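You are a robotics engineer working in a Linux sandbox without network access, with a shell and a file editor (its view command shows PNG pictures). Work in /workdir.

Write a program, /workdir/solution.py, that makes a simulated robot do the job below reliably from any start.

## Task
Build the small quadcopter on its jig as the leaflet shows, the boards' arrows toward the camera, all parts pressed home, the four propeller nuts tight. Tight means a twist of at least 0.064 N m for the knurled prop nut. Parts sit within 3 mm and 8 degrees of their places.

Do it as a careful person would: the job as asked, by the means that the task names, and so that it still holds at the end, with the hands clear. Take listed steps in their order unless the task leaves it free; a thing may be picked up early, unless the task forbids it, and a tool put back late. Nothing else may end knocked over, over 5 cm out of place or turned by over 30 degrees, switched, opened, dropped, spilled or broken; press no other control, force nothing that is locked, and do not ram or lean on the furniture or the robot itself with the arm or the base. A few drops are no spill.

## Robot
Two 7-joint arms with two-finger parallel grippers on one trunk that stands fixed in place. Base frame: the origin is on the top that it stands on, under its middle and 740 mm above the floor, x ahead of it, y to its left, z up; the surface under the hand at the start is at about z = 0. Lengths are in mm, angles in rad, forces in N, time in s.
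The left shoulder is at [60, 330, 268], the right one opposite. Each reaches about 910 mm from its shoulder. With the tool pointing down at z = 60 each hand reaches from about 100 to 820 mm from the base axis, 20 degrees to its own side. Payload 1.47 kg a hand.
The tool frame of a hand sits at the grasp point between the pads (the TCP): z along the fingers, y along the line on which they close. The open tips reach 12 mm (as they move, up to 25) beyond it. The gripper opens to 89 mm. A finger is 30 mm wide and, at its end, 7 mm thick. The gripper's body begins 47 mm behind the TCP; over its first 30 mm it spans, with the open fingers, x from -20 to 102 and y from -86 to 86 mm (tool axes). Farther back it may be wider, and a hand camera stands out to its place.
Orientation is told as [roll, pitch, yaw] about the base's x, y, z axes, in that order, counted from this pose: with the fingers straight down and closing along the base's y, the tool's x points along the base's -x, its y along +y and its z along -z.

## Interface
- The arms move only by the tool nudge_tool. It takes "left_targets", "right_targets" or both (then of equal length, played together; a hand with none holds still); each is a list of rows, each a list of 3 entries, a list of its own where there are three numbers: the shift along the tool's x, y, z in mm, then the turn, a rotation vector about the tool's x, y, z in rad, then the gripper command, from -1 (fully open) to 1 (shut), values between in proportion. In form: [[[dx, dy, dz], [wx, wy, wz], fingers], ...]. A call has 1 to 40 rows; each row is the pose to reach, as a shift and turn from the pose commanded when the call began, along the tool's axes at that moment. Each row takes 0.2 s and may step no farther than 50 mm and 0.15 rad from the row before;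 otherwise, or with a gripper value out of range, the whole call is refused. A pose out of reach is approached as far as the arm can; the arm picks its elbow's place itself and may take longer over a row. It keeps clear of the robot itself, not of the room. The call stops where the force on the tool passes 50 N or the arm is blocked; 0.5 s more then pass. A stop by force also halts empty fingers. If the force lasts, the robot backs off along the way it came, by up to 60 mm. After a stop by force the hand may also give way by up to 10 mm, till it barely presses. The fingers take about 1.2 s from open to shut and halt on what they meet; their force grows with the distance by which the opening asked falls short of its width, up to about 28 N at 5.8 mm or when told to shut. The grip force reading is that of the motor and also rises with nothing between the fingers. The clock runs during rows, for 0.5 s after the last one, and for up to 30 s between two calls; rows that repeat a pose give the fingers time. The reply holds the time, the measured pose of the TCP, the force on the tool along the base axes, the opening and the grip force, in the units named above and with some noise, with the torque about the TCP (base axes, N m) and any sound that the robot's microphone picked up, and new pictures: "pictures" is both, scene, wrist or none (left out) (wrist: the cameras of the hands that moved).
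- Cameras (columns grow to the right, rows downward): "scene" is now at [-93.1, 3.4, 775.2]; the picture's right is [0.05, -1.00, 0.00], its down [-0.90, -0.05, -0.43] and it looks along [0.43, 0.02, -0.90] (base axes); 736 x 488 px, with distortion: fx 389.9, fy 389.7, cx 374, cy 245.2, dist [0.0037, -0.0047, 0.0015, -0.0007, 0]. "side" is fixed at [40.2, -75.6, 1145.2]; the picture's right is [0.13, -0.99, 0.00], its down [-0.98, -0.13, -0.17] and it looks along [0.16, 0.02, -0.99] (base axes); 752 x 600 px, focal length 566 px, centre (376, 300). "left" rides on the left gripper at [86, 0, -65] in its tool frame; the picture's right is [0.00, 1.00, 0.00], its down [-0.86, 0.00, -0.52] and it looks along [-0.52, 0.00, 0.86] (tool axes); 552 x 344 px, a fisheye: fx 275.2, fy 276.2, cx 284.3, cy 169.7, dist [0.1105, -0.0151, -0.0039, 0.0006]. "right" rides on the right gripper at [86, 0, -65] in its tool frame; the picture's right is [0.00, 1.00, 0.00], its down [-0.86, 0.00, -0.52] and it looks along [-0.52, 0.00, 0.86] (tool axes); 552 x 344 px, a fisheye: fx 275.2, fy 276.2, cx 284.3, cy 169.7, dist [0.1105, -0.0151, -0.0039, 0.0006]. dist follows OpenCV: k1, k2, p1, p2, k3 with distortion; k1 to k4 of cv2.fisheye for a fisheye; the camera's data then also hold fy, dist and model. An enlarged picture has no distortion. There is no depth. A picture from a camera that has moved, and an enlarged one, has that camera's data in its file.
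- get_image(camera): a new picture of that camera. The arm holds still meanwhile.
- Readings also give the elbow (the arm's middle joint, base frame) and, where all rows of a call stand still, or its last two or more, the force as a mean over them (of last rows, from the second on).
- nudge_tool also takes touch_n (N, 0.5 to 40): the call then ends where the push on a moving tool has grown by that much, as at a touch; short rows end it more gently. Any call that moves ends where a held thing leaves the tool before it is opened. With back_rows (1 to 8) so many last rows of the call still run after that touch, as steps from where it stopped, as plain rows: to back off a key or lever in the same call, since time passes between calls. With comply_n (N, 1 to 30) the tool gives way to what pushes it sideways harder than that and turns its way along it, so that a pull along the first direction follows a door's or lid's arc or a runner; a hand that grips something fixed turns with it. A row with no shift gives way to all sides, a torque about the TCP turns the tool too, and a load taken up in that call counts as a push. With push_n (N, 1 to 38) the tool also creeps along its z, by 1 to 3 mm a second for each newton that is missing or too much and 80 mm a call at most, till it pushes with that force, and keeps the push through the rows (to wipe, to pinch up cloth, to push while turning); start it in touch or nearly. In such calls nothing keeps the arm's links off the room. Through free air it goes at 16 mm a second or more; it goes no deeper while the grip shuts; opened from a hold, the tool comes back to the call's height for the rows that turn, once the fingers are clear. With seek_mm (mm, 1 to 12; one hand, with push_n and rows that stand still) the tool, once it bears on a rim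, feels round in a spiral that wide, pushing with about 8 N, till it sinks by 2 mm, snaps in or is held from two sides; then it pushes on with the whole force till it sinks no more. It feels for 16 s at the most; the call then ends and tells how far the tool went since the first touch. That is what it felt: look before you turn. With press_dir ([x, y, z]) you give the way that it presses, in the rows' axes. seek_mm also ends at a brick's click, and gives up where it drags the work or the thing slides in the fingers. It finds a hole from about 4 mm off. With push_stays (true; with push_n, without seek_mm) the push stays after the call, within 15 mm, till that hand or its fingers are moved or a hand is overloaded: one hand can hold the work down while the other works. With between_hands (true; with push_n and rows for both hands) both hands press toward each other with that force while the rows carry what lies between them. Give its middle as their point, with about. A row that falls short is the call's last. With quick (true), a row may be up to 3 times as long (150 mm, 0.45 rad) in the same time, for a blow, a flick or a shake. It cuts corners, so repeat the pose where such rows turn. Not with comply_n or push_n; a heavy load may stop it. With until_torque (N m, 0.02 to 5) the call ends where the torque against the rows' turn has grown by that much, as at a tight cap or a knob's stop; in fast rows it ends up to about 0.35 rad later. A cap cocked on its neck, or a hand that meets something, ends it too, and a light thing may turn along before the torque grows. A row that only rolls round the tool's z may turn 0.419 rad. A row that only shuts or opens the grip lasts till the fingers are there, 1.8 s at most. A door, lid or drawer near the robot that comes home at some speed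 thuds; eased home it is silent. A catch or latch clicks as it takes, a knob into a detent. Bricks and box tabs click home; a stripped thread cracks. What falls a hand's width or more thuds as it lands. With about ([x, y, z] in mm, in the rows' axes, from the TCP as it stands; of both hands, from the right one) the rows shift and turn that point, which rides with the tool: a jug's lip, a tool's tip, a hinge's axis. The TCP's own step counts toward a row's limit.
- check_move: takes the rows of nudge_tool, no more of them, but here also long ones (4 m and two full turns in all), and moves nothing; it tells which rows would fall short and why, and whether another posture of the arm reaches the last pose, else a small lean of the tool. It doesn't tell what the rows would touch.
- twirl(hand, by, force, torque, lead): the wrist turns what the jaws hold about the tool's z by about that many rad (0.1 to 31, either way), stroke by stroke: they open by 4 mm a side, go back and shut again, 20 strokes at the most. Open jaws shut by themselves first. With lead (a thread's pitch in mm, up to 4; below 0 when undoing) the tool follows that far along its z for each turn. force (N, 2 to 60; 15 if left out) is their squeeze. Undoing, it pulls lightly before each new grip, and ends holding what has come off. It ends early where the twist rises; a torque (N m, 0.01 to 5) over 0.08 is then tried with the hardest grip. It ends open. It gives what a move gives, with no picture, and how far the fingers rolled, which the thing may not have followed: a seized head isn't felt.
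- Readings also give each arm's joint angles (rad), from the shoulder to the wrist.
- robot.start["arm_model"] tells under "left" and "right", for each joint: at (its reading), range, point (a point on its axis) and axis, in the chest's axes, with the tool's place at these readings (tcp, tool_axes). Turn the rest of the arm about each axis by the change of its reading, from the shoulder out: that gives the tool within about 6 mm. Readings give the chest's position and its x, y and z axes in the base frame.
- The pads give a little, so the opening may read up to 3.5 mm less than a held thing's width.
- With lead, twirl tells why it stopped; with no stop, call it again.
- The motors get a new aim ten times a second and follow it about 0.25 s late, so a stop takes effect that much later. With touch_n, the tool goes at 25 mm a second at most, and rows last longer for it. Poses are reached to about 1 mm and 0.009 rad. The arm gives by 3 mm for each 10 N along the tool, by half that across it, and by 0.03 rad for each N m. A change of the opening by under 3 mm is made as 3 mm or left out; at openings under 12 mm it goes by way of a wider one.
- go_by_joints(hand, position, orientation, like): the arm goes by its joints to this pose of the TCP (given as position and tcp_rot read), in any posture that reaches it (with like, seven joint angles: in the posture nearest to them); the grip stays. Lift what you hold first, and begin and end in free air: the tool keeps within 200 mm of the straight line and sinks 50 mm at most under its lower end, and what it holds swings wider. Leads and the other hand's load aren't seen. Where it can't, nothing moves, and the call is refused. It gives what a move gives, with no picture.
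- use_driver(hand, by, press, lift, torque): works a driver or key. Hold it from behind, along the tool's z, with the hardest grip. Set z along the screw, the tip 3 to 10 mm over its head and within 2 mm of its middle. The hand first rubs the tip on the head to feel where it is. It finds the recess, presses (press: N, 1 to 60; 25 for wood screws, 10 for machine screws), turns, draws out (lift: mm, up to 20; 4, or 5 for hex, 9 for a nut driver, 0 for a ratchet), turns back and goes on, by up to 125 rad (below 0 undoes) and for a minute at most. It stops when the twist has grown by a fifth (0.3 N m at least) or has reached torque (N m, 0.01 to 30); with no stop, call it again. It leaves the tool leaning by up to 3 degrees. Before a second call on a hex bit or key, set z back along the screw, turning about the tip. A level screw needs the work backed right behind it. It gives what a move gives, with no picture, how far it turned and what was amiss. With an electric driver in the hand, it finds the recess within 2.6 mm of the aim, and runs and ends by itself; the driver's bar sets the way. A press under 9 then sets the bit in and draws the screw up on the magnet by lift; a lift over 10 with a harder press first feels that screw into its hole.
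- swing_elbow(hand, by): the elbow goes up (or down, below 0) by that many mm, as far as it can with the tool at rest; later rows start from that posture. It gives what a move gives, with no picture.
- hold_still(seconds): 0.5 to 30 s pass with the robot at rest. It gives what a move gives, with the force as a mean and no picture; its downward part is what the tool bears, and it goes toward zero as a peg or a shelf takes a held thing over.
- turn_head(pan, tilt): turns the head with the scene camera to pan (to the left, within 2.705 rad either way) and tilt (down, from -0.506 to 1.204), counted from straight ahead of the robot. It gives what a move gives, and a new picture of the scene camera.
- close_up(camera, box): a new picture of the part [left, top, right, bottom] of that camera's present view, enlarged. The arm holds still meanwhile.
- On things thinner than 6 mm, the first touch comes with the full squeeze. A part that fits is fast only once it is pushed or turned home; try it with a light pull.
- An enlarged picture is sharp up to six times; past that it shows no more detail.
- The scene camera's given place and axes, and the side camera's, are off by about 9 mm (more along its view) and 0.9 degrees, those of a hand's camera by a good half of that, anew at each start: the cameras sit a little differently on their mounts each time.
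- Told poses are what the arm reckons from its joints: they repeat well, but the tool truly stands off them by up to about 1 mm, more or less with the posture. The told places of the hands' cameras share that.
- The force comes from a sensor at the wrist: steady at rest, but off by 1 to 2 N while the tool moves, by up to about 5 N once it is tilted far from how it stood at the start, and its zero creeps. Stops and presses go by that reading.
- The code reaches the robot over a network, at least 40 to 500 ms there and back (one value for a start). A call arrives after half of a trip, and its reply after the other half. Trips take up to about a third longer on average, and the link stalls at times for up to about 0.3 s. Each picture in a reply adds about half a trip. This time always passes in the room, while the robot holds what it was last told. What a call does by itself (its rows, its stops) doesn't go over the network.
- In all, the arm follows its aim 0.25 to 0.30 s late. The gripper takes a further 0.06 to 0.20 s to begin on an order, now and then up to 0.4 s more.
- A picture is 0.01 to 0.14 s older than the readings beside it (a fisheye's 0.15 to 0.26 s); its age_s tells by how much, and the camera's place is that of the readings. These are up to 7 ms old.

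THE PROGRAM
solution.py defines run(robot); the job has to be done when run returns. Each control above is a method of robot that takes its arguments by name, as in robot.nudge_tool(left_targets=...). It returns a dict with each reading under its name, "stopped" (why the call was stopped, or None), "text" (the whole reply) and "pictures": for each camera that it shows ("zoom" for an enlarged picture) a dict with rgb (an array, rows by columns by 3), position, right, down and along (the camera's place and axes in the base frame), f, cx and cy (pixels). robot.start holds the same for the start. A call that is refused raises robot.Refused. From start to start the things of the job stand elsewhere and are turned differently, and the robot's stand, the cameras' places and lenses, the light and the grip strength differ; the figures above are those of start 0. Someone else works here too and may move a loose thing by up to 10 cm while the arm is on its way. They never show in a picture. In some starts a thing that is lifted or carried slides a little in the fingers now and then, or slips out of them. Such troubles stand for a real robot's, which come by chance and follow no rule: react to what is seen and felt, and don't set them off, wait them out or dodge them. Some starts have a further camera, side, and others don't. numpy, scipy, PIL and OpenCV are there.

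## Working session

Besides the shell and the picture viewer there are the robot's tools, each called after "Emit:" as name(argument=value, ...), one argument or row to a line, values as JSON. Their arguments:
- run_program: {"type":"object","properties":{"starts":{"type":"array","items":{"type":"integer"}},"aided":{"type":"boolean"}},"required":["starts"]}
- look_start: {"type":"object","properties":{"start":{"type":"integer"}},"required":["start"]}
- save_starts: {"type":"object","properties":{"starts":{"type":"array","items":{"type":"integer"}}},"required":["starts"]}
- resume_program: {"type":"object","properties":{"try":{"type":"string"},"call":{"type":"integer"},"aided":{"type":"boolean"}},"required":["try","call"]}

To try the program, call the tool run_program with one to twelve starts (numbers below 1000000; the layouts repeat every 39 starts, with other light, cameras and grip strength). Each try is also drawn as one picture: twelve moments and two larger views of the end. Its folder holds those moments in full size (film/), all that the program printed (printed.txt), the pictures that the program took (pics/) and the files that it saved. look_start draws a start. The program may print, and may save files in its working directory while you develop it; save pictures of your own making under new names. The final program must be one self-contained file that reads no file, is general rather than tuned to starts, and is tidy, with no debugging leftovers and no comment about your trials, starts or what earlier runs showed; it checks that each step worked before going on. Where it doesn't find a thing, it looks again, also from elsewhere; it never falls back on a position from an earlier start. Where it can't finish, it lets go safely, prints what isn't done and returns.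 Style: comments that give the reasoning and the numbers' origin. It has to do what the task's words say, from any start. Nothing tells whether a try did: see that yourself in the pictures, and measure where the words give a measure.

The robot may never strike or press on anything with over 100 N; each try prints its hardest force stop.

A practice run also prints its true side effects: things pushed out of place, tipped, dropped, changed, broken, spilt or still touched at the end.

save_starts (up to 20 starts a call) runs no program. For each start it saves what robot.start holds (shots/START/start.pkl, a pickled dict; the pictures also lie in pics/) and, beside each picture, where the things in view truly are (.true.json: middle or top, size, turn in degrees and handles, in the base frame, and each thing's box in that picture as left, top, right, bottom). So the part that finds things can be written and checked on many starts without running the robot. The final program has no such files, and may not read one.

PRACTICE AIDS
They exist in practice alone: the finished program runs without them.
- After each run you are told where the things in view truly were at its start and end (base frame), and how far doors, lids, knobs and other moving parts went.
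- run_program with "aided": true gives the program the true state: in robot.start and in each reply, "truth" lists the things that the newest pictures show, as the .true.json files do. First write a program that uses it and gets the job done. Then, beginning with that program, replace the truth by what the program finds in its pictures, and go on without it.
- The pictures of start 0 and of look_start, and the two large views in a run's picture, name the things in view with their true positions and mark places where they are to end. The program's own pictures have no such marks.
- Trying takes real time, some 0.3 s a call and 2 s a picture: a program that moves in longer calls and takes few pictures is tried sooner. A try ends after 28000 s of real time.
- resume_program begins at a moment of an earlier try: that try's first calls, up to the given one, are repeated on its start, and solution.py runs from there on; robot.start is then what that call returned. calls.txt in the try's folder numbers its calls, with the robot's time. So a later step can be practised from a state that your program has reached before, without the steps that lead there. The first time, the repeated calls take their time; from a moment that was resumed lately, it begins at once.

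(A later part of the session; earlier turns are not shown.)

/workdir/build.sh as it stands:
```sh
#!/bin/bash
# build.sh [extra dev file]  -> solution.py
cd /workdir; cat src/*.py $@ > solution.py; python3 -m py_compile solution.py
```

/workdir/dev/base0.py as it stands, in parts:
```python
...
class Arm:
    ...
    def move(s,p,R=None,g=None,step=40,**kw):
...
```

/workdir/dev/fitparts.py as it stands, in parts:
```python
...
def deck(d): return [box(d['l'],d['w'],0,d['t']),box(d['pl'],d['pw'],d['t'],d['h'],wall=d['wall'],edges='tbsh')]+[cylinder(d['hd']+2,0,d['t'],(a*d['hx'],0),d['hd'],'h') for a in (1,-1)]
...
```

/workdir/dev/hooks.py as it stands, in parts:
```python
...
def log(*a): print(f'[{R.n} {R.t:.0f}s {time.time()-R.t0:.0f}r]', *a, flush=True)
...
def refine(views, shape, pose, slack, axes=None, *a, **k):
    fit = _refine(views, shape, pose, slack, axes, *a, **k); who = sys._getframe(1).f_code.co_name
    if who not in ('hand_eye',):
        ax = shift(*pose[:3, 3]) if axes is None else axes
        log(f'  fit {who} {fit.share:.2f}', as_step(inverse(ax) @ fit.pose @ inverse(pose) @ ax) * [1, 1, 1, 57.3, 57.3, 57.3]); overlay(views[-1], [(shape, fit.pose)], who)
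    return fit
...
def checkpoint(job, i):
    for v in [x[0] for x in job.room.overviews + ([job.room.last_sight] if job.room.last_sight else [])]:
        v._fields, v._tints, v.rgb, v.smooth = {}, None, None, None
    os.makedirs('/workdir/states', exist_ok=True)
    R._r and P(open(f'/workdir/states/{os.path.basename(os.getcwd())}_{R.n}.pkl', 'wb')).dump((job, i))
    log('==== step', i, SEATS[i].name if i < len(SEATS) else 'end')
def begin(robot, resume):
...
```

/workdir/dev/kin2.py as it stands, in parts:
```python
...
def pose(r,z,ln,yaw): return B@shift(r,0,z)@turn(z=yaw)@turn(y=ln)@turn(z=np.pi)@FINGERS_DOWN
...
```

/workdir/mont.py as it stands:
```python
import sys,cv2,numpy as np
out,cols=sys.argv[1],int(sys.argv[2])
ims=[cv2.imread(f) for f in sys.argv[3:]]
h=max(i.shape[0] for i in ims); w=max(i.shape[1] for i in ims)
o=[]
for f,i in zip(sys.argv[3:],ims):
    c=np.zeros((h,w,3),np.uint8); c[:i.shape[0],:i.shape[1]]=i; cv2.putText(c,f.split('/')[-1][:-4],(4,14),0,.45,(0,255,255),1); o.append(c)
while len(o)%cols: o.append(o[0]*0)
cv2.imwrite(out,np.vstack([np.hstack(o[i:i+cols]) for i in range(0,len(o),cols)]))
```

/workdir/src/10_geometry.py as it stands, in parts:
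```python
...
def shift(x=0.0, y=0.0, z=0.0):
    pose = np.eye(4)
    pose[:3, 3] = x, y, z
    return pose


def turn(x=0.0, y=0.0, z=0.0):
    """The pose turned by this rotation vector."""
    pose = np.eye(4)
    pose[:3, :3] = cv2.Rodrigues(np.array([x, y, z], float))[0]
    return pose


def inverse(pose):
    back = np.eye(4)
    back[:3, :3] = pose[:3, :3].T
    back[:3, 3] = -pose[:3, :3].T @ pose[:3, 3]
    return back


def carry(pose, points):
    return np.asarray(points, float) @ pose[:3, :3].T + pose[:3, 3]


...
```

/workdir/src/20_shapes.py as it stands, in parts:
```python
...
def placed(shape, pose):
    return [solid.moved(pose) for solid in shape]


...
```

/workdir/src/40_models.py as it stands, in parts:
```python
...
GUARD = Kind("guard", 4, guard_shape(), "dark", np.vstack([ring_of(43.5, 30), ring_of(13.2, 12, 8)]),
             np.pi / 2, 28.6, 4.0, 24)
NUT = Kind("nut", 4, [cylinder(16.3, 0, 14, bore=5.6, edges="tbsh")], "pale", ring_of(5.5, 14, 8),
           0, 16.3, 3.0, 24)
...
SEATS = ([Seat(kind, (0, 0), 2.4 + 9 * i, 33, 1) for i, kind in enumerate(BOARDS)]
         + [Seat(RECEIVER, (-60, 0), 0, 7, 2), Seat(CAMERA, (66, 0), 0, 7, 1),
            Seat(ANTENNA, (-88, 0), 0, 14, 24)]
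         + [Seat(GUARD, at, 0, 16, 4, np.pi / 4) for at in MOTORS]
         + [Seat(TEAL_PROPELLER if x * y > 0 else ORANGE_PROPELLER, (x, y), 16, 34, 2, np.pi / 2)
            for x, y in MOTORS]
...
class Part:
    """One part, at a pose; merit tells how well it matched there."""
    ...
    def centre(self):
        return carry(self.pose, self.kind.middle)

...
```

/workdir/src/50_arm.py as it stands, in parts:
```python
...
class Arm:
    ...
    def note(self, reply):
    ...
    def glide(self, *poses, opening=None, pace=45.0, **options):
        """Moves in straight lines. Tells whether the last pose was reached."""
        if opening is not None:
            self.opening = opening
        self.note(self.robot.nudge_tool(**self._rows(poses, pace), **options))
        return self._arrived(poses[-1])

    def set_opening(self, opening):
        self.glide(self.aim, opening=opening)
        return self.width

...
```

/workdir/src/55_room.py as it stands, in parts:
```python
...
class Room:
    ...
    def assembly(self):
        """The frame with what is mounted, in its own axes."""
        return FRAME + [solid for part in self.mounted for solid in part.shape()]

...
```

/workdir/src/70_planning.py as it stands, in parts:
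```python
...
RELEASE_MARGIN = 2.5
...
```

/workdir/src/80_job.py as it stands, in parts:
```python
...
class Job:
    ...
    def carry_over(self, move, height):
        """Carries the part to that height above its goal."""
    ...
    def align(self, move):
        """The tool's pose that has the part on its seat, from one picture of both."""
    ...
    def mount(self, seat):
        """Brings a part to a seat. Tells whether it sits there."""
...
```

View /workdir/v/a.png

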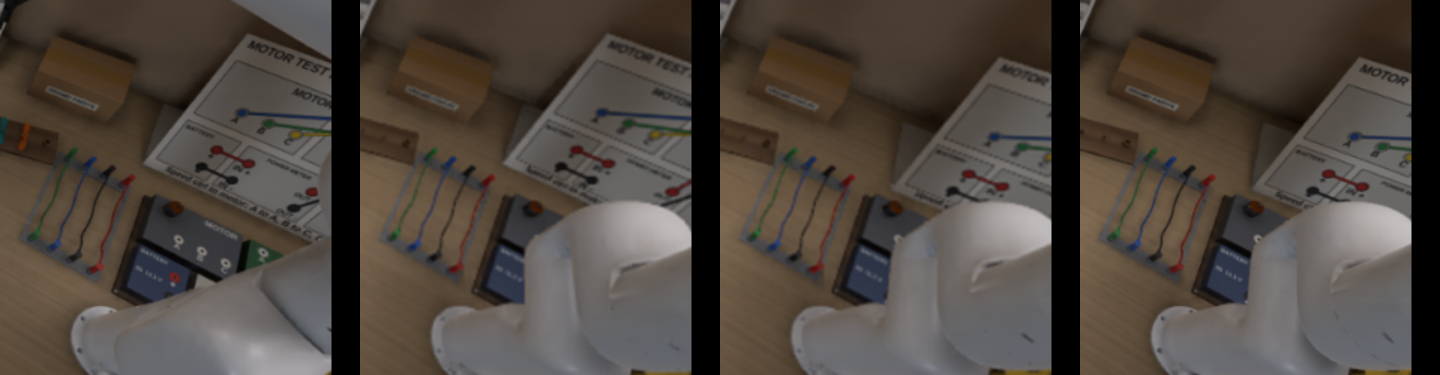

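```bash
cd /workdir
cat > dev/exp5.py <<'E'
RESUME='010_start10_243'
VAR=[0]
_ug = upright_grips
def upright_grips(kind, tilts=(0.0,)):
    g = _ug(kind, tilts)
    if kind is GUARD and tilts == (0.0,): g = [x for i, x in enumerate(g) if i % 6 == 3]
    return g
def insert(self, move):
    arm, seat, kind = move.arm, move.seat, move.part.kind
    self.carry_over(move, seat.entry + 12)
    target = self.align(move)
    def st(tag): log('   ', tag, 'err', arm.pose[:3,3]-target[:3,3], 'F', arm.force, 'T', arm.reply[arm.side+'_wrist_torque'], 'w', arm.width, (arm.reply['stopped'] or '')[:40])
    def pic():
        view = arm.view(carry(move.goal, kind.middle), max(40, kind.radius + 10)); view.screens += placed(self.room.assembly(), arm.frame)
        refine([view], kind.shape, move.goal, (1, 1, 3, .03, .03, .03), reaches=(3, 2, 1.5, 1, .6, .4))
    v = VAR[0]
    if kind is GUARD and v: target = target @ shift(1.2)
    arm.glide(shift(z=seat.entry + 2) @ target, pace=5); st('above')
    if kind is GUARD and v == 0:
        arm.glide(shift(z=-10) @ target, pace=1.0, touch_n=4); st('touch 4')
        if arm.pose[2, 3] - target[2, 3] > 4:
            arm.set_opening(kind.width + 5); pic()
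            arm.glide(shift(z=1.5) @ target, pace=2); st('down'); arm.set_opening(0)
        for f in (15, 28, 40):
            arm.glide(shift(z=-16) @ target, pace=1.0, touch_n=f); st(f'touch {f}')
        arm.glide(shift(z=2.5) @ arm.aim, shift(z=2.5) @ arm.aim, shift(z=2.5) @ arm.aim, pace=1.0); st('pull')
        arm.glide(shift(z=-16) @ target, pace=1.0, touch_n=38); st(f'touch again')
    elif kind is GUARD and v == 1:
        arm.glide(shift(z=-10) @ target, pace=1.0, touch_n=4); st('touch 4')
        arm.set_opening(kind.width + 5); pic()
        arm.glide(shift(z=2) @ target @ shift(-1.2), pace=2); st('down'); arm.set_opening(0)
        arm.glide(shift(z=-16) @ target @ shift(-1.2), pace=1.0, touch_n=38); st(f'touch 38')
    elif kind is GUARD and v == 2:
        arm.glide(shift(z=-10) @ target, pace=1.0, touch_n=3); st('touch 3')
        arm.glide(arm.aim, arm.aim, push_n=35, seek_mm=2); st('seek'); arm.aim = arm.pose
    elif kind is NUT:
        arm.glide(shift(z=-2) @ target, pace=1.0, touch_n=4); st('touch 4')
        arm.set_opening(kind.width + 6); pic()
        spin = lambda a: target @ turn(z=a)
        q7 = arm.q[6]; sign = np.sign(arm.kin.axes[6] @ arm.kin.tool[:3, 2]); log('q7', q7, sign)
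        lo, hi = (-2.75 - q7 * sign, 2.75 - q7 * sign)
        arm.glide(target); at = 0.0
        def roll(to, opening, **k):
            nonlocal at
            n = int(np.ceil(abs(to - at) / 0.41)); grip = 1 - 2 * opening / 89
            rows = [[[0, 0, 0], [0, 0, 0], grip]] + [[[0, 0, 0], [0, 0, float((to - at) * (i + 1) / n)], grip] for i in range(n)]
            arm.opening = opening
            arm.note(self.robot.nudge_tool(**{arm.side + '_targets': rows}, **k)); at = (arm.q[6] - q7) * sign; arm.aim = arm.pose
        for i in range(6):
            roll(lo, kind.width + 6); st(f'back {at:.2f}')
            roll(hi, 0, until_torque=0.04); st(f'forth {at:.2f}')
            if arm.reply['stopped']: break
        roll(lo, kind.width + 6)
        for i in range(3):
            r = arm.note(self.robot.twirl(hand=arm.side, by=31, force=15, torque=0.075, lead=0.8)); st('twirl'); log(arm.q)
            if r['stopped']: break
        arm.opening = arm.width; arm.aim = arm.pose
        arm.set_opening(0)
        for i in range(6):
            arm.glide(*[arm.aim @ turn(z=0.05)] * 4); st('step')
    else:
        arm.glide(shift(z=-10) @ target, pace=1.0, touch_n=6); st(f'touch 6')
        arm.glide(shift(z=-14) @ target, pace=1.0, touch_n=34); st(f'touch 34')
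        arm.glide(shift(z=2.5) @ arm.aim, shift(z=2.5) @ arm.aim, shift(z=2.5) @ arm.aim, pace=1.0); st('pull')
        arm.glide(shift(z=-14) @ target, pace=1.0, touch_n=30); st(f'touch 30')
    arm.set_opening(kind.width + 2 * RELEASE_MARGIN)
    arm.glide(shift(z=45) @ arm.aim, pace=15)
    pic()
    self.room.mounted.append(Part(kind, inverse(self.room.frame) @ move.goal))
    return True
Job.insert = insert
def run(robot):
    job, first = begin(robot, RESUME)
    job.room.loose = [p for p in job.room.loose if not (p.kind is GUARD and p.centre()[0] < 250)] 
    job.room.loose.append(Part(GUARD, shift(542, 600, 0)))
    job.mount(SEATS[18]); job.mount(SEATS[19])
    for v, i in enumerate((6, 7, 8)):
        VAR[0] = v; checkpoint(job, i); job.mount(SEATS[i])
    job.mount(SEATS[10]); checkpoint(job, 14); job.mount(SEATS[14])
E
./build.sh dev/hooks.py dev/exp5.py
```

```text
(no output)
```

Emit:
resume_program(
  try="010_start10",
  call=243,
)

```text
start 10: the program ran to its end; ended at 814 s after 178 calls; force stops 0; side effects: none; picture: runs/012_start10/film.png
truly, at the start (base frame, mm): speed control board middle [329.0, 403.0, 5.0], turned 20.0 degrees; flight control board middle [286.0, -33.0, 5.0], turned 55.0 degrees; video board middle [250.0, 122.0, 5.0], turned -128.0 degrees; orange propeller middle [428.0, 35.0, 20.0], turned 0.0 degrees; teal propeller middle [428.0, -65.0, 20.0], turned 0.0 degrees; orange propeller middle [428.0, -115.0, 20.0], turned 0.0 degrees; teal propeller middle [428.0, -15.0, 20.0], turned 0.0 degrees; camera middle [165.0, 94.0, 11.0], turned -169.0 degrees; receiver middle [172.0, 36.0, 6.0], turned -33.0 degrees; battery deck middle [576.0, 471.0, 7.0], turned 1.0 degrees; small battery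 middle [415.0, 129.0, 12.0], turned 145.0 degrees; antenna middle [153.0, -74.0, 7.0], turned -142.0 degrees; propeller guard middle [457.0, 452.0, 15.0], turned 69.0 degrees; knurled prop nut middle [71.0, 98.0, 7.0], turned -135.0 degrees; propeller guard middle [391.0, 593.0, 15.0], turned -151.0 degrees; knurled prop nut middle [310.0, 127.0, 7.0], turned -148.0 degrees
truly, at the end (base frame, mm): speed control board middle [395.0, 263.0, 29.0], turned -103.0 degrees; flight control board middle [394.0, 264.0, 38.0], turned -103.0 degrees; video board middle [394.0, 264.0, 47.0], turned -103.0 degrees; orange propeller middle [428.0, 35.0, 20.0], turned 0.0 degrees; teal propeller middle [322.0, 213.0, 42.0], turned 36.0 degrees; orange propeller middle [428.0, -115.0, 20.0], turned 0.0 degrees; teal propeller middle [428.0, -15.0, 20.0], turned 0.0 degrees; camera middle [326.0, 279.0, 32.0], turned -103.0 degrees; receiver middle [453.0, 250.0, 30.0], turned 77.0 degrees; battery deck middle [394.0, 264.0, 65.0], turned -103.0 degrees; small battery middle [421.0, 128.0, 12.0], turned 138.0 degrees; antenna middle [480.0, 244.0, 54.0], turned 168.0 degrees; propeller guard middle [321.0, 213.0, 36.0], turned 76.0 degrees; knurled prop nut middle [71.0, 98.0, 7.0], turned -135.0 degrees; propeller guard middle [468.0, 314.0, 37.0], turned -104.0 degrees; knurled prop nut middle [321.0, 213.0, 53.0], turned -158.0 degrees
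row 14 (left hand): the force
[385 638s 465r]   fit pic 0.90 [ 0.05 -0.55 -0.82 -0.04 -0.33  0.  ]
[385 638s 465r] ==== step 14 nut at x 60, y 66 of the frame
[388 640s 469r] look_round left [310. 127.   7.] nut[310,126,7]84 nut[312,69,7]68 nut[372,173,7]39 (2r)
[389 640s 471r]   fit measure 0.77 [-0.03 -0.08  0.01 -0.02  0.03 -0.  ]
[389 640s 472r] next_move left nut[311,127,7]84 cost 2.5 margin 5.0 lean 0.00->0.00 goal [321.85 211.64  46.41] seat (1r)
[393 645s 476r]   fit pick 0.88 [ 0.02  0.15 -0.07 -0.01  0.02  0.  ]
[397 652s 481r] pick width 16.8 force 27.9 (9r)
[401 656s 486r]   fit measure_grip 0.79 [ 0.14  0.49  0.43  0.09 -0.32  0.  ]
[401 656s 487r]   fit align 0.85 [ 0.28 -0.21  0.15 -0.01 -0.04 -0.28]
[402 658s 489r]     above err [ 0.   -0.22 11.05] F [0.  0.2 0.1] T [-0.03, 0.0, 0.0] w 16.8 
[403 661s 491r]     touch 4 err [ 0.2  -0.42  6.85] F [-0.5  0.2  0.5] T [-0.09, 0.05, 0.0] w 16.8 stopped in row 8 (left hand): the force 
[405 662s 494r]   fit pic 0.38 [-0.53 -0.52 -0.47 -1.25  1.97 -0.  ]
[405 662s 494r] q7 1.517 -1.0
[407 665s 497r]     back -1.14 err [0.   0.08 0.55] F [ 0.3 -0.1 -0.2] T [0.0, 0.03, 0.0] w 22.8 
[408 668s 503r]     forth 1.13 err [-0.4   0.48 -0.15] F [0.2 0.7 0. ] T [-0.08, 0.06, 0.01] w 16.4 stopped in row 9 (left hand): the torque
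[410 734s 581r] twirl ['fingers rolled: 21.118', 'strokes: 7']
[410 734s 581r]     twirl err [-1.3   1.88 -3.95] F [ 0.   0.4 -0.2] T [-0.06, -0.01, 0.0] w 25.2 
[410 734s 581r] [ 0.8  -0.36 -0.43  2.89 -0.27  0.58 -2.58]
[411 800s 699r] twirl ['fingers rolled: 13.753', 'strokes: 7', 'stopped: the twist at the wrist rose to the torque asked for']
[411 800s 699r]     twirl err [-0.8   1.48 -5.15] F [-0.1  0.4 -0.5] T [-0.06, -0.02, 0.0] w 25.6 the twist at the wrist rose to the torqu
[411 800s 699r] [ 0.49 -0.32 -0.08  2.89 -0.06  0.56  0.14]
[413 804s 709r]     step err [-0.8   1.48 -5.15] F [-0.1  0.6 -0.1] T [-0.08, 0.0, 0.1] w 16.8 
[414 805s 714r]     step err [-0.8   1.58 -5.25] F [-0.2  0.9 -0.2] T [-0.11, -0.02, 0.18] w 16.8 
[415 806s 719r]     step err [-0.5   1.48 -5.25] F [ 1.1  0.  -0.1] T [-0.11, 0.01, 0.17] w 16.8 
[416 808s 724r]     step err [-0.3   1.38 -5.25] F [ 0.9  0.2 -0.1] T [-0.12, 0.04, 0.16] w 16.8 
[417 810s 729r]     step err [-0.4   1.38 -5.05] F [ 0.6 -0.1 -0.3] T [-0.11, 0.05, 0.12] w 16.8 
[418 811s 733r]     step err [-0.4   1.38 -5.05] F [ 0.4 -2.2 -0.1] T [-0.2, -0.01, 0.1] w 16.8 
[421 814s 741r]   fit pic 0.82 [ 0.66 -0.24  2.01 -0.78 -0.73 -0.  ]
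```

```bash
cd /workdir; grep -v "fit measure \|look_round" runs/012_start10/printed.txt | cut -c1-250 | head -100
```

```text
[247 403s 10r] next_move left deck[576,470,7]86 cost 4.3 margin 5.0 lean 0.00->0.00 goal [394.82 262.95  57.61] seat (0r)
[251 408s 18r]   fit pick 0.95 [ 0.09 -0.11 -0.44 -0.07 -0.05 -0.08]
[255 415s 27r] pick width 36.0 force 28.2 (17r)
[259 420s 39r]   fit measure_grip 0.83 [ 0.69 -0.25 -0.87 -0.25  0.15  0.02]
[259 420s 39r]   fit align 0.84 [ 0.07  0.54 -0.41 -0.05 -0.07  0.17]
[260 422s 42r]     above err [0.04 0.04 9.44] F [0.2 0.2 0. ] T [-0.04, 0.02, -0.01] w 36.0 
[261 424s 45r]     touch 6 err [-0.06  0.24  5.24] F [-0.2  0.6  0.1] T [-0.07, -0.01, 0.0] w 36.0 stopped in row 6 (left hand): the force 
[262 429s 56r] nudge_tool ['heard: snap']
[262 429s 56r]     touch 34 err [-1.16  0.04 -0.06] F [-1.3  0.4  1.3] T [-0.06, 0.06, -0.06] w 36.0 stopped in row 20 (left hand): the force
[263 431s 60r]     pull err [-0.36 -0.26  1.64] F [-0.5  1.2 -3.2] T [0.04, 0.07, -0.1] w 36.0 
[264 434s 69r]     touch 30 err [-0.36 -0.16  0.04] F [-1.4  0.9  0.8] T [-0.05, 0.07, -0.05] w 36.0 stopped in row 15 (left hand): the force
[267 437s 75r]   fit pic 0.89 [-0.77 -0.18 -0.32 -0.39  0.41  0.07]
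[270 440s 82r] next_move left batt[415,130,11]81 cost 6.0 margin 5.0 lean 0.01->0.00 goal [394.82 262.95  61.11] seat (0r)
[274 446s 90r]   fit pick 0.85 [ 0.39  0.84  1.19  0.28 -0.28 -0.06]
[278 452s 98r] pick width 30.0 force 0.0 (16r)
battery at x 0, y 0 of the frame: the left arm finds no way
battery at x 0, y 0 of the frame: the battery is not where it was
battery at x 0, y 0 of the frame: the battery is not where it was
battery at x 0, y 0 of the frame: no hand camera gets there
battery at x 0, y 0 of the frame: no hand camera gets there
battery at x 0, y 0 of the frame: no hand camera gets there
battery at x 0, y 0 of the frame: no hand camera gets there
battery at x 0, y 0 of the frame: no hand camera gets there
battery at x 0, y 0 of the frame: no hand camera gets there
battery at x 0, y 0 of the frame: no hand camera gets there
[284 460s 115r] ==== step 6 guard at x 60, y 66 of the frame
[287 465s 125r] next_move left guar[457,452,16]67 cost 3.6 margin 5.0 lean 0.00->0.00 goal [321.85 211.64  21.41] seat (0r)
[291 469s 133r]   fit pick 0.80 [ 0.12  0.21  0.15  0.13 -0.01  0.04]
[295 477s 143r] pick width 28.0 force 27.5 (19r)
[299 481s 153r]   fit measure_grip 0.33 [ 0.05 -0.07 -0.24 -0.13  0.11 -0.01]
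[299 481s 153r]   fit align 0.69 [ 0.08 -0.01  0.22  0.02 -0.   -0.31]
[300 483s 156r]     above err [ 0.43  0.51 17.94] F [ 0.   0.2 -0.3] T [-0.05, 0.0, 0.0] w 28.0 
[301 486s 159r]     touch 4 err [ 0.13  0.71 12.14] F [-0.3  0.4  0.7] T [0.0, 0.02, 0.0] w 28.0 stopped in row 9 (left hand): the force 
[303 487s 162r]   fit pic 0.78 [ 0.07  0.18  1.48  0.06 -0.03 -1.04]
[304 490s 164r]     down err [-0.27 -0.09  1.94] F [0.  0.4 0.1] T [-0.06, 0.01, -0.01] w 33.2 
[306 493s 172r]     touch 15 err [ 0.23 -0.29  2.04] F [-0.1  0.4  1.3] T [-0.03, 0.07, -0.01] w 28.0 stopped in row 6 (left hand): the force 
[307 496s 180r] nudge_tool ['heard: snap']
[307 496s 180r]     touch 28 err [-0.67 -0.39 -1.36] F [-0.7 -0.3 -0.1] T [0.03, 0.08, 0.0] w 28.0 stopped in row 13 (left hand): the force
[308 500s 190r]     touch 40 err [-0.47 -0.39 -1.46] F [-1.6  0.4  1.8] T [-0.02, 0.12, -0.02] w 28.0 stopped in row 15 (left hand): the force
[309 502s 195r]     pull err [-0.17  0.51 -0.66] F [-2.4 -0.9 -0.4] T [-0.16, 0.23, -0.13] w 28.0 
[310 506s 206r]     touch again err [-0.27  0.11 -1.86] F [-2.4  0.2  1.5] T [-0.11, 0.15, -0.01] w 28.0 stopped in row 16 (left hand): the force
[313 508s 213r]   fit pic 0.88 [ 0.16  0.53  0.63  0.21 -0.05 -0.41]
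[313 508s 213r] ==== step 7 guard at x 60, y -66 of the frame
[317 513s 223r] next_move left guar[542,600,16]57 cost 4.0 margin 5.0 lean 0.00->0.00 goal [350.68 340.46  21.41] seat (0r)
[321 519s 229r]   fit pick 0.76 [-0.17 -0.12 -0.48 -0.06 -0.11 -0.22]
[325 526s 238r] pick width 29.2 force 28.0 (15r)
[329 532s 247r]   fit measure_grip 0.69 [-0.03  0.51 -0.19 -0.19  0.22 -0.21]
[329 532s 248r]   fit align 0.65 [ 0.34  0.33  0.11 -0.03 -0.02  0.2 ]
[330 535s 251r]     above err [-0.23  0.34 18.72] F [-0.2  0.  -0.5] T [-0.02, -0.02, 0.0] w 29.2 
[331 537s 254r]     touch 4 err [ 0.27  0.14 13.92] F [-0.1  0.3 -0.4] T [-0.05, -0.02, 0.0] w 29.2 stopped in row 7 (left hand): the force 
[333 538s 258r]   fit pic 0.71 [-0.15  0.37  1.75  0.18 -0.1  -0.65]
[334 541s 260r]     down err [ 0.07 -0.96  2.42] F [ 0.1  0.  -0.1] T [0.0, 0.01, 0.0] w 33.2 
[336 547s 274r] nudge_tool ['heard: snap']
[336 547s 274r]     touch 38 err [-0.83 -0.66 -1.58] F [-0.5  1.7  1.5] T [0.03, 0.12, 0.03] w 29.2 stopped in row 18 (left hand): the force
[339 549s 282r]   fit pic 0.78 [-0.12  0.38  0.47  0.23 -0.07 -0.18]
[339 549s 282r] ==== step 8 guard at x -60, y -66 of the frame
[343 552s 291r] next_move left guar[392,592,16]63 cost 4.2 margin 5.0 lean 0.00->0.00 goal [467.79 314.25  21.41] seat (0r)
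[347 557s 298r]   fit pick 0.81 [-0.05  0.06 -0.18 -0.01 -0.2   0.14]
[351 565s 309r] pick width 28.0 force 27.8 (18r)
[355 570s 320r]   fit measure_grip 0.76 [-0.24  0.34  0.03  0.01 -0.17 -0.15]
[355 570s 321r]   fit align 0.73 [-0.71  0.14 -0.02  0.02  0.02  0.08]
[356 573s 324r]     above err [ 0.33  0.83 18.12] F [0.1 0.1 0. ] T [-0.01, 0.0, 0.01] w 28.0 
[357 575s 328r]     touch 3 err [-0.07  0.03 13.82] F [ 0.4 -0.2 -0.2] T [-0.05, 0.04, 0.01] w 28.0 stopped in row 6 (left hand): the force 
[358 593s 385r] nudge_tool ['the left tool went since the first touch: [-0.6, -0.7, -0.2]']
[358 593s 385r]     seek err [-0.07 -0.67  1.22] F [1.3 2.3 6.5] T [0.02, 0.11, 0.04] w 28.0 
[361 596s 394r]   fit pic 0.87 [-0.44  0.48  1.4   0.3   0.02 -0.93]
[365 600s 406r] next_move left teal[428,-66,20]81 cost 7.6 margin 5.0 lean 0.00->0.00 goal [321.85 211.64  37.41] seat (0r)
[369 608s 413r]   fit pick 0.84 [-0.39 -0.05 -0.05 -0.   -0.01  0.  ]
[373 614s 419r] pick width 13.6 force 27.8 (13r)
[377 618s 428r]   fit measure_grip 0.81 [-0.63  0.15  0.14 -0.01 -0.06 -0.  ]
[377 618s 429r]   fit align 0.50 [-0.06  0.01 -0.64 -0.01  0.16 -0.18]
[378 621s 432r]     above err [-0.17  0.38 20.45] F [-0.2  0.3 -0.2] T [-0.05, -0.03, 0.0] w 13.6 
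[379 623s 435r]     touch 6 err [ 0.33 -0.62 17.95] F [-0.2  0.4  0.2] T [-0.04, 0.01, 0.0] w 13.6 stopped in row 5 (left hand): the force 
[380 630s 449r]     touch 34 err [-0.27 -0.32 -1.35] F [-0.1  0.7  1.6] T [0.02, 0.0, 0.01] w 13.6 stopped in row 32 (left hand): the force
[381 632s 454r]     pull err [-0.57 -0.12  0.65] F [0.5 0.3 0.1] T [-0.05, 0.06, 0.0] w 13.6 
[382 635s 461r]     touch 30 err [ 0.13 -0.52 -1.15] F [0.4 0.1 0.6] T [-0.02, 0.03, 0.0] w 13.6 stopped in row 14 (left hand): the force
[385 638s 465r]   fit pic 0.90 [ 0.05 -0.55 -0.82 -0.04 -0.33  0.  ]
[385 638s 465r] ==== step 14 nut at x 60, y 66 of the frame
[389 640s 472r] next_move left nut[311,127,7]84 cost 2.5 margin 5.0 lean 0.00->0.00 goal [321.85 211.64  46.41] seat (1r)
[393 645s 476r]   fit pick 0.88 [ 0.02  0.15 -0.07 -0.01  0.02  0.  ]
[397 652s 481r] pick width 16.8 force 27.9 (9r)
[401 656s 486r]   fit measure_grip 0.79 [ 0.14  0.49  0.43  0.09 -0.32  0.  ]
[401 656s 487r]   fit align 0.85 [ 0.28 -0.21  0.15 -0.01 -0.04 -0.28]
[402 658s 489r]     above err [ 0.   -0.22 11.05] F [0.  0.2 0.1] T [-0.03, 0.0, 0.0] w 16.8 
[403 661s 491r]     touch 4 err [ 0.2  -0.42  6.85] F [-0.5  0.2  0.5] T [-0.09, 0.05, 0.0] w 16.8 stopped in row 8 (left hand): the force 
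[405 662s 494r]   fit pic 0.38 [-0.53 -0.52 -0.47 -1.25  1.97 -0.  ]
[405 662s 494r] q7 1.517 -1.0
[407 665s 497r]     back -1.14 err [0.   0.08 0.55] F [ 0.3 -0.1 -0.2] T [0.0, 0.03, 0.0] w 22.8 
[408 668s 503r]     forth 1.13 err [-0.4   0.48 -0.15] F [0.2 0.7 0. ] T [-0.08, 0.06, 0.01] w 16.4 stopped in row 9 (left hand): the torque
[410 734s 581r] twirl ['fingers rolled: 21.118', 'strokes: 7']
[410 734s 581r]     twirl err [-1.3   1.88 -3.95] F [ 0.   0.4 -0.2] T [-0.06, -0.01, 0.0] w 25.2 
[410 734s 581r] [ 0.8  -0.36 -0.43  2.89 -0.27  0.58 -2.58]
[411 800s 699r] twirl ['fingers rolled: 13.753', 'strokes: 7', 'stopped: the twist at the wrist rose to the torque asked for']
[411 800s 699r]     twirl err [-0.8   1.48 -5.15] F [-0.1  0.4 -0.5] T [-0.06, -0.02, 0.0] w 25.6 the twist at the wrist rose to the torqu
[411 800s 699r] [ 0.49 -0.32 -0.08  2.89 -0.06  0.56  0.14]
[413 804s 709r]     step err [-0.8   1.48 -5.15] F [-0.1  0.6 -0.1] T [-0.08, 0.0, 0.1] w 16.8 
[414 805s 714r]     step err [-0.8   1.58 -5.25] F [-0.2  0.9 -0.2] T [-0.11, -0.02, 0.18] w 16.8 
[415 806s 719r]     step err [-0.5   1.48 -5.25] F [ 1.1  0.  -0.1] T [-0.11, 0.01, 0.17] w 16.8 
[416 808s 724r]     step err [-0.3   1.38 -5.25] F [ 0.9  0.2 -0.1] T [-0.12, 0.04, 0.16] w 16.8 
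[417 810s 729r]     step err [-0.4   1.38 -5.05] F [ 0.6 -0.1 -0.3] T [-0.11, 0.05, 0.12] w 16.8 
```

```bash
cd /workdir/runs/012_start10 && sed -n '272,286p' calls.txt; grep -n "^\[27[0-9]\|^\[28[0-4]" printed.txt | cut -c1-200; ls pics | grep -v json | sed -n '1,16p'; ls dbg | head -20
```

```text
272 444.2 s check_move
273 445.7 s nudge_tool
274 445.9 s close_up
275 447.0 s nudge_tool
276 449.1 s nudge_tool
277 450.4 s nudge_tool
278 451.7 s nudge_tool
279 452.5 s nudge_tool
280 453.9 s nudge_tool
281 457.1 s go_by_joints
282 457.3 s close_up
283 460.2 s go_by_joints
284 460.4 s close_up
285 464.6 s go_by_joints
286 464.8 s close_up
16:[270 440s 82r]   fit measure 0.89 [-0.31  0.51 -0.56  0.5   0.64 -0.84]
17:[270 440s 82r] next_move left batt[415,130,11]81 cost 6.0 margin 5.0 lean 0.01->0.00 goal [394.82 262.95  61.11] seat (0r)
18:[274 446s 90r]   fit pick 0.85 [ 0.39  0.84  1.19  0.28 -0.28 -0.06]
19:[278 452s 98r] pick width 30.0 force 0.0 (16r)
21:[282 457s 108r] look_round left [216. 786.  11.] batt[244,794,11]32 (2r)
23:[284 460s 113r] look_round left [414. 564.  11.] guar[457,452,15]86 guar[542,600,15]100 (2r)
32:[284 460s 115r] ==== step 6 guard at x 60, y 66 of the frame
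280_zoom.png
283_zoom.png
284_zoom.png
288_zoom.png
297_zoom.png
305_zoom.png
307_zoom.png
308_zoom.png
313_zoom.png
321_zoom.png
323_zoom.png
325_zoom.png
326_zoom.png
331_zoom.png
339_zoom.png
343_zoom.png
0247_measure.jpg
0251_pick.jpg
0259_align.jpg
0259_measure_grip.jpg
0267_pic.jpg
0270_measure.jpg
0274_pick.jpg
0287_measure.jpg
0291_pick.jpg
0299_align.jpg
0299_measure_grip.jpg
0303_pic.jpg
0313_pic.jpg
0317_measure.jpg
0321_pick.jpg
0329_align.jpg
0329_measure_grip.jpg
0333_pic.jpg
0339_pic.jpg
0343_measure.jpg
```

```bash
cd /workdir/runs/012_start10 && python3 ../../mont.py ../../v/a.png 4 dbg/0270_measure.jpg dbg/0274_pick.jpg dbg/0299_measure_grip.jpg dbg/0303_pic.jpg dbg/0401_align.jpg dbg/0405_pic.jpg dbg/0421_pic.jpg dbg/0259_align.jpg
```

```text
(no output)
```

View /workdir/v/a.png

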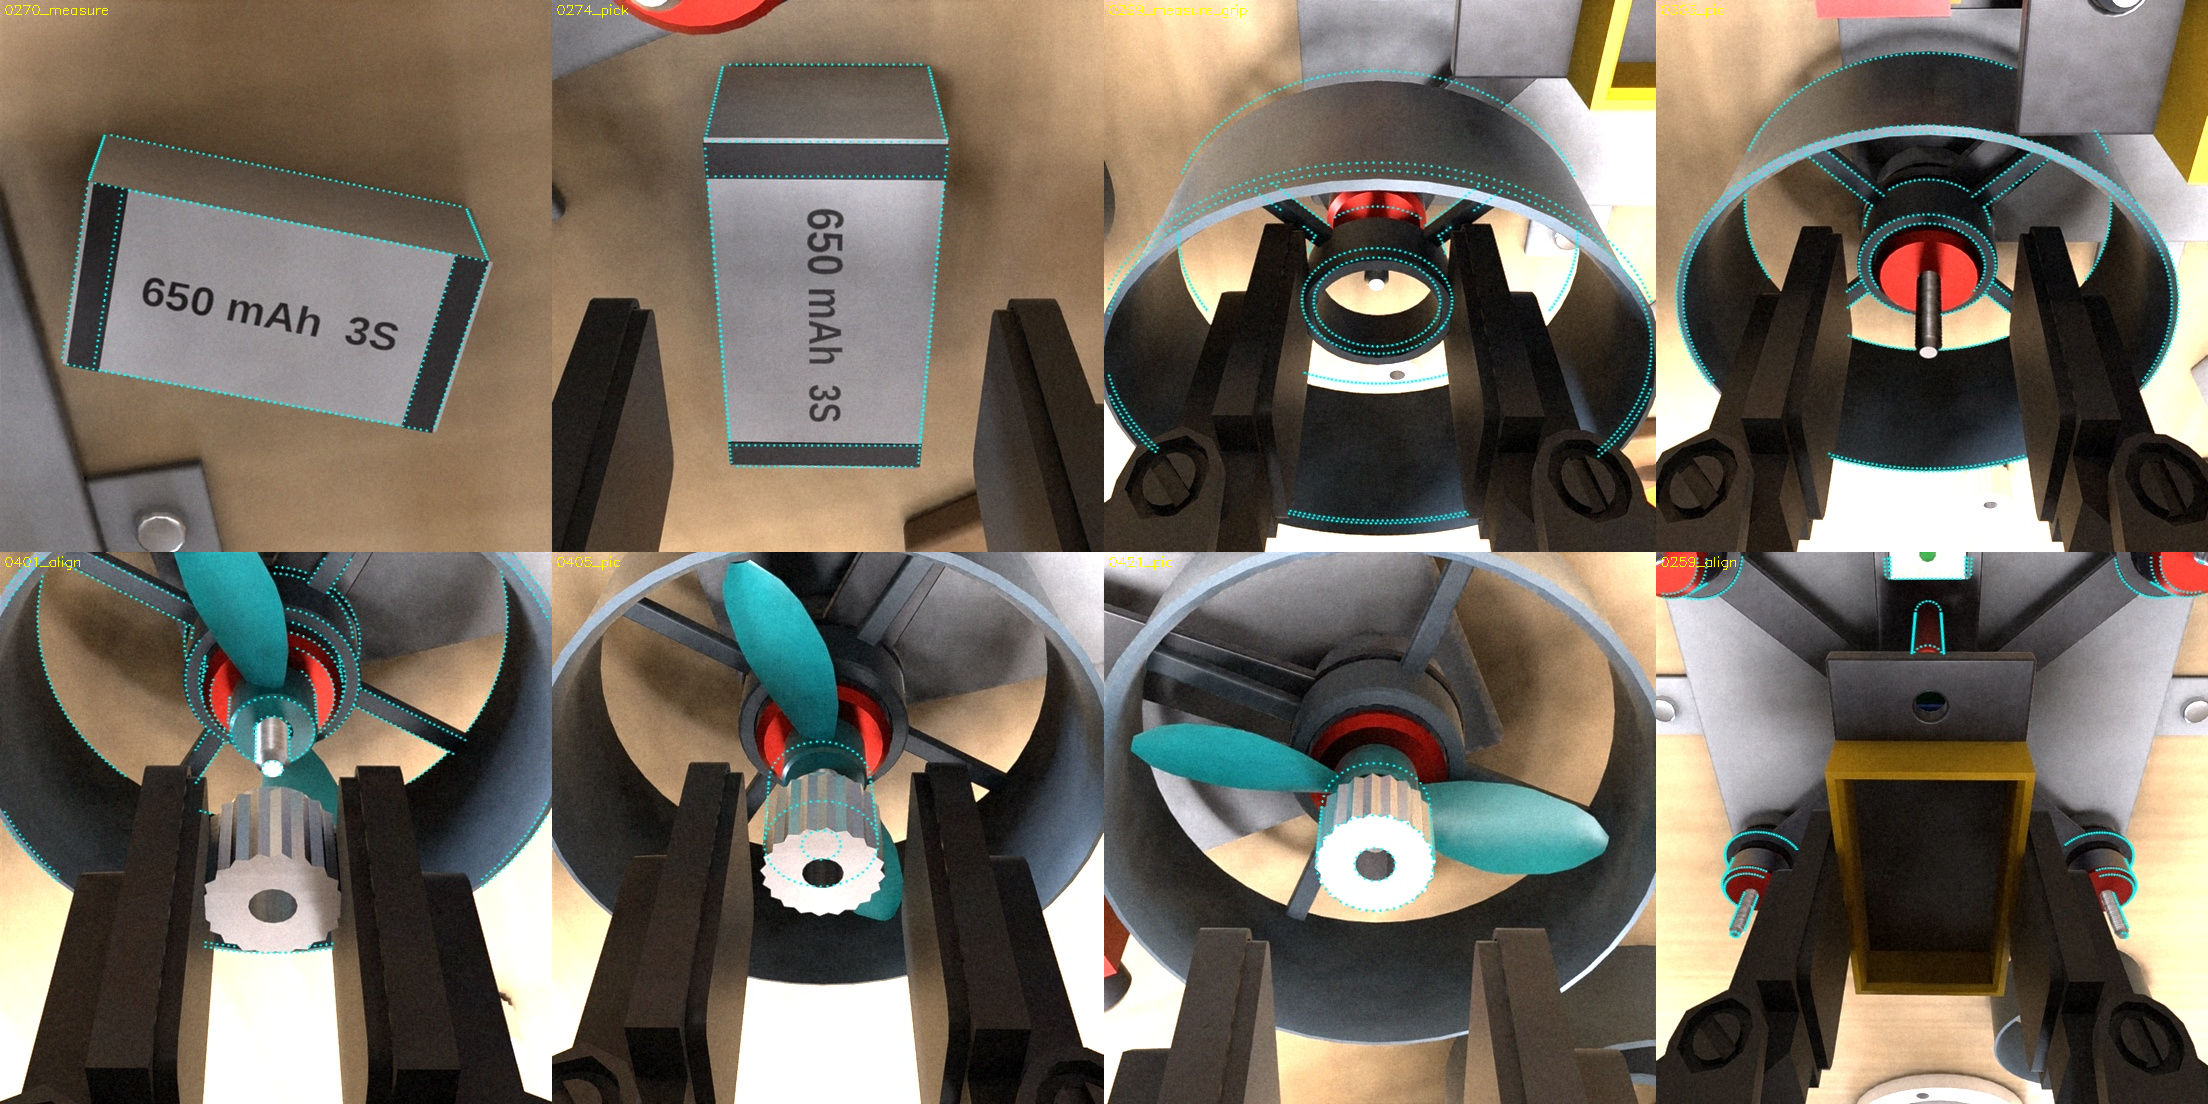

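```bash
cd /workdir/runs/ && python3 ../mont.py ../v/a.png 4 011_start10/dbg/0484_measure_grip.jpg 011_start10/dbg/0606_measure_grip.jpg 011_start10/dbg/0507_measure_grip.jpg 011_start10/dbg/0530_measure_grip.jpg 011_start10/dbg/0396_align.jpg 011_start10/dbg/0418_align.jpg 011_start10/dbg/0629_measure_grip.jpg 011_start10/dbg/0281_measure_grip.jpg; grep -h "measure_grip" 010_start*/printed.txt | cut -c1-100
```

```text
[37 82s 173r]   fit measure_grip 0.88 [-0.62 -0.45  0.5  -0.06 -0.37 -0.11]
[78 144s 305r]   fit measure_grip 0.85 [-0.    0.19  0.79 -0.08 -0.18  0.04]
[109 190s 399r]   fit measure_grip 0.65 [-1.7   0.04 -0.33  0.07  1.06  0.11]
[143 244s 519r]   fit measure_grip 0.95 [-0.66 -0.49 -0.25 -0.    0.18 -0.02]
[164 269s 564r]   fit measure_grip 0.67 [ 1.87 -0.47  1.15 -0.03  0.18  0.  ]
[195 313s 671r]   fit measure_grip 0.89 [-0.53  0.5   0.13  0.17 -0.2   0.23]
[228 369s 791r]   fit measure_grip 0.88 [ 0.08 -0.02 -0.19 -0.01  0.15  0.02]
[173 460s 849r]   fit measure_grip 0.88 [ 0.07  0.66  0.44 -0.17  0.21  0.  ]
[206 518s 954r]   fit measure_grip 0.75 [-1.23 -0.36  0.45  0.02  0.46 -0.01]
[228 555s 1008r]   fit measure_grip 0.76 [-0.69  0.17  0.05 -0.03 -0.01  0.03]
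[293 636s 1119r]   fit measure_grip 0.92 [ 0.57  0.86  0.27  0.1   0.2  -0.33]
[326 695s 1221r]   fit measure_grip 0.80 [-0.3  -0.48 -0.57 -0.    0.3  -0.01]
[351 734s 1282r]   fit measure_grip 0.86 [ 0.13 -0.17 -0.91 -0.07  0.42  0.07]
```

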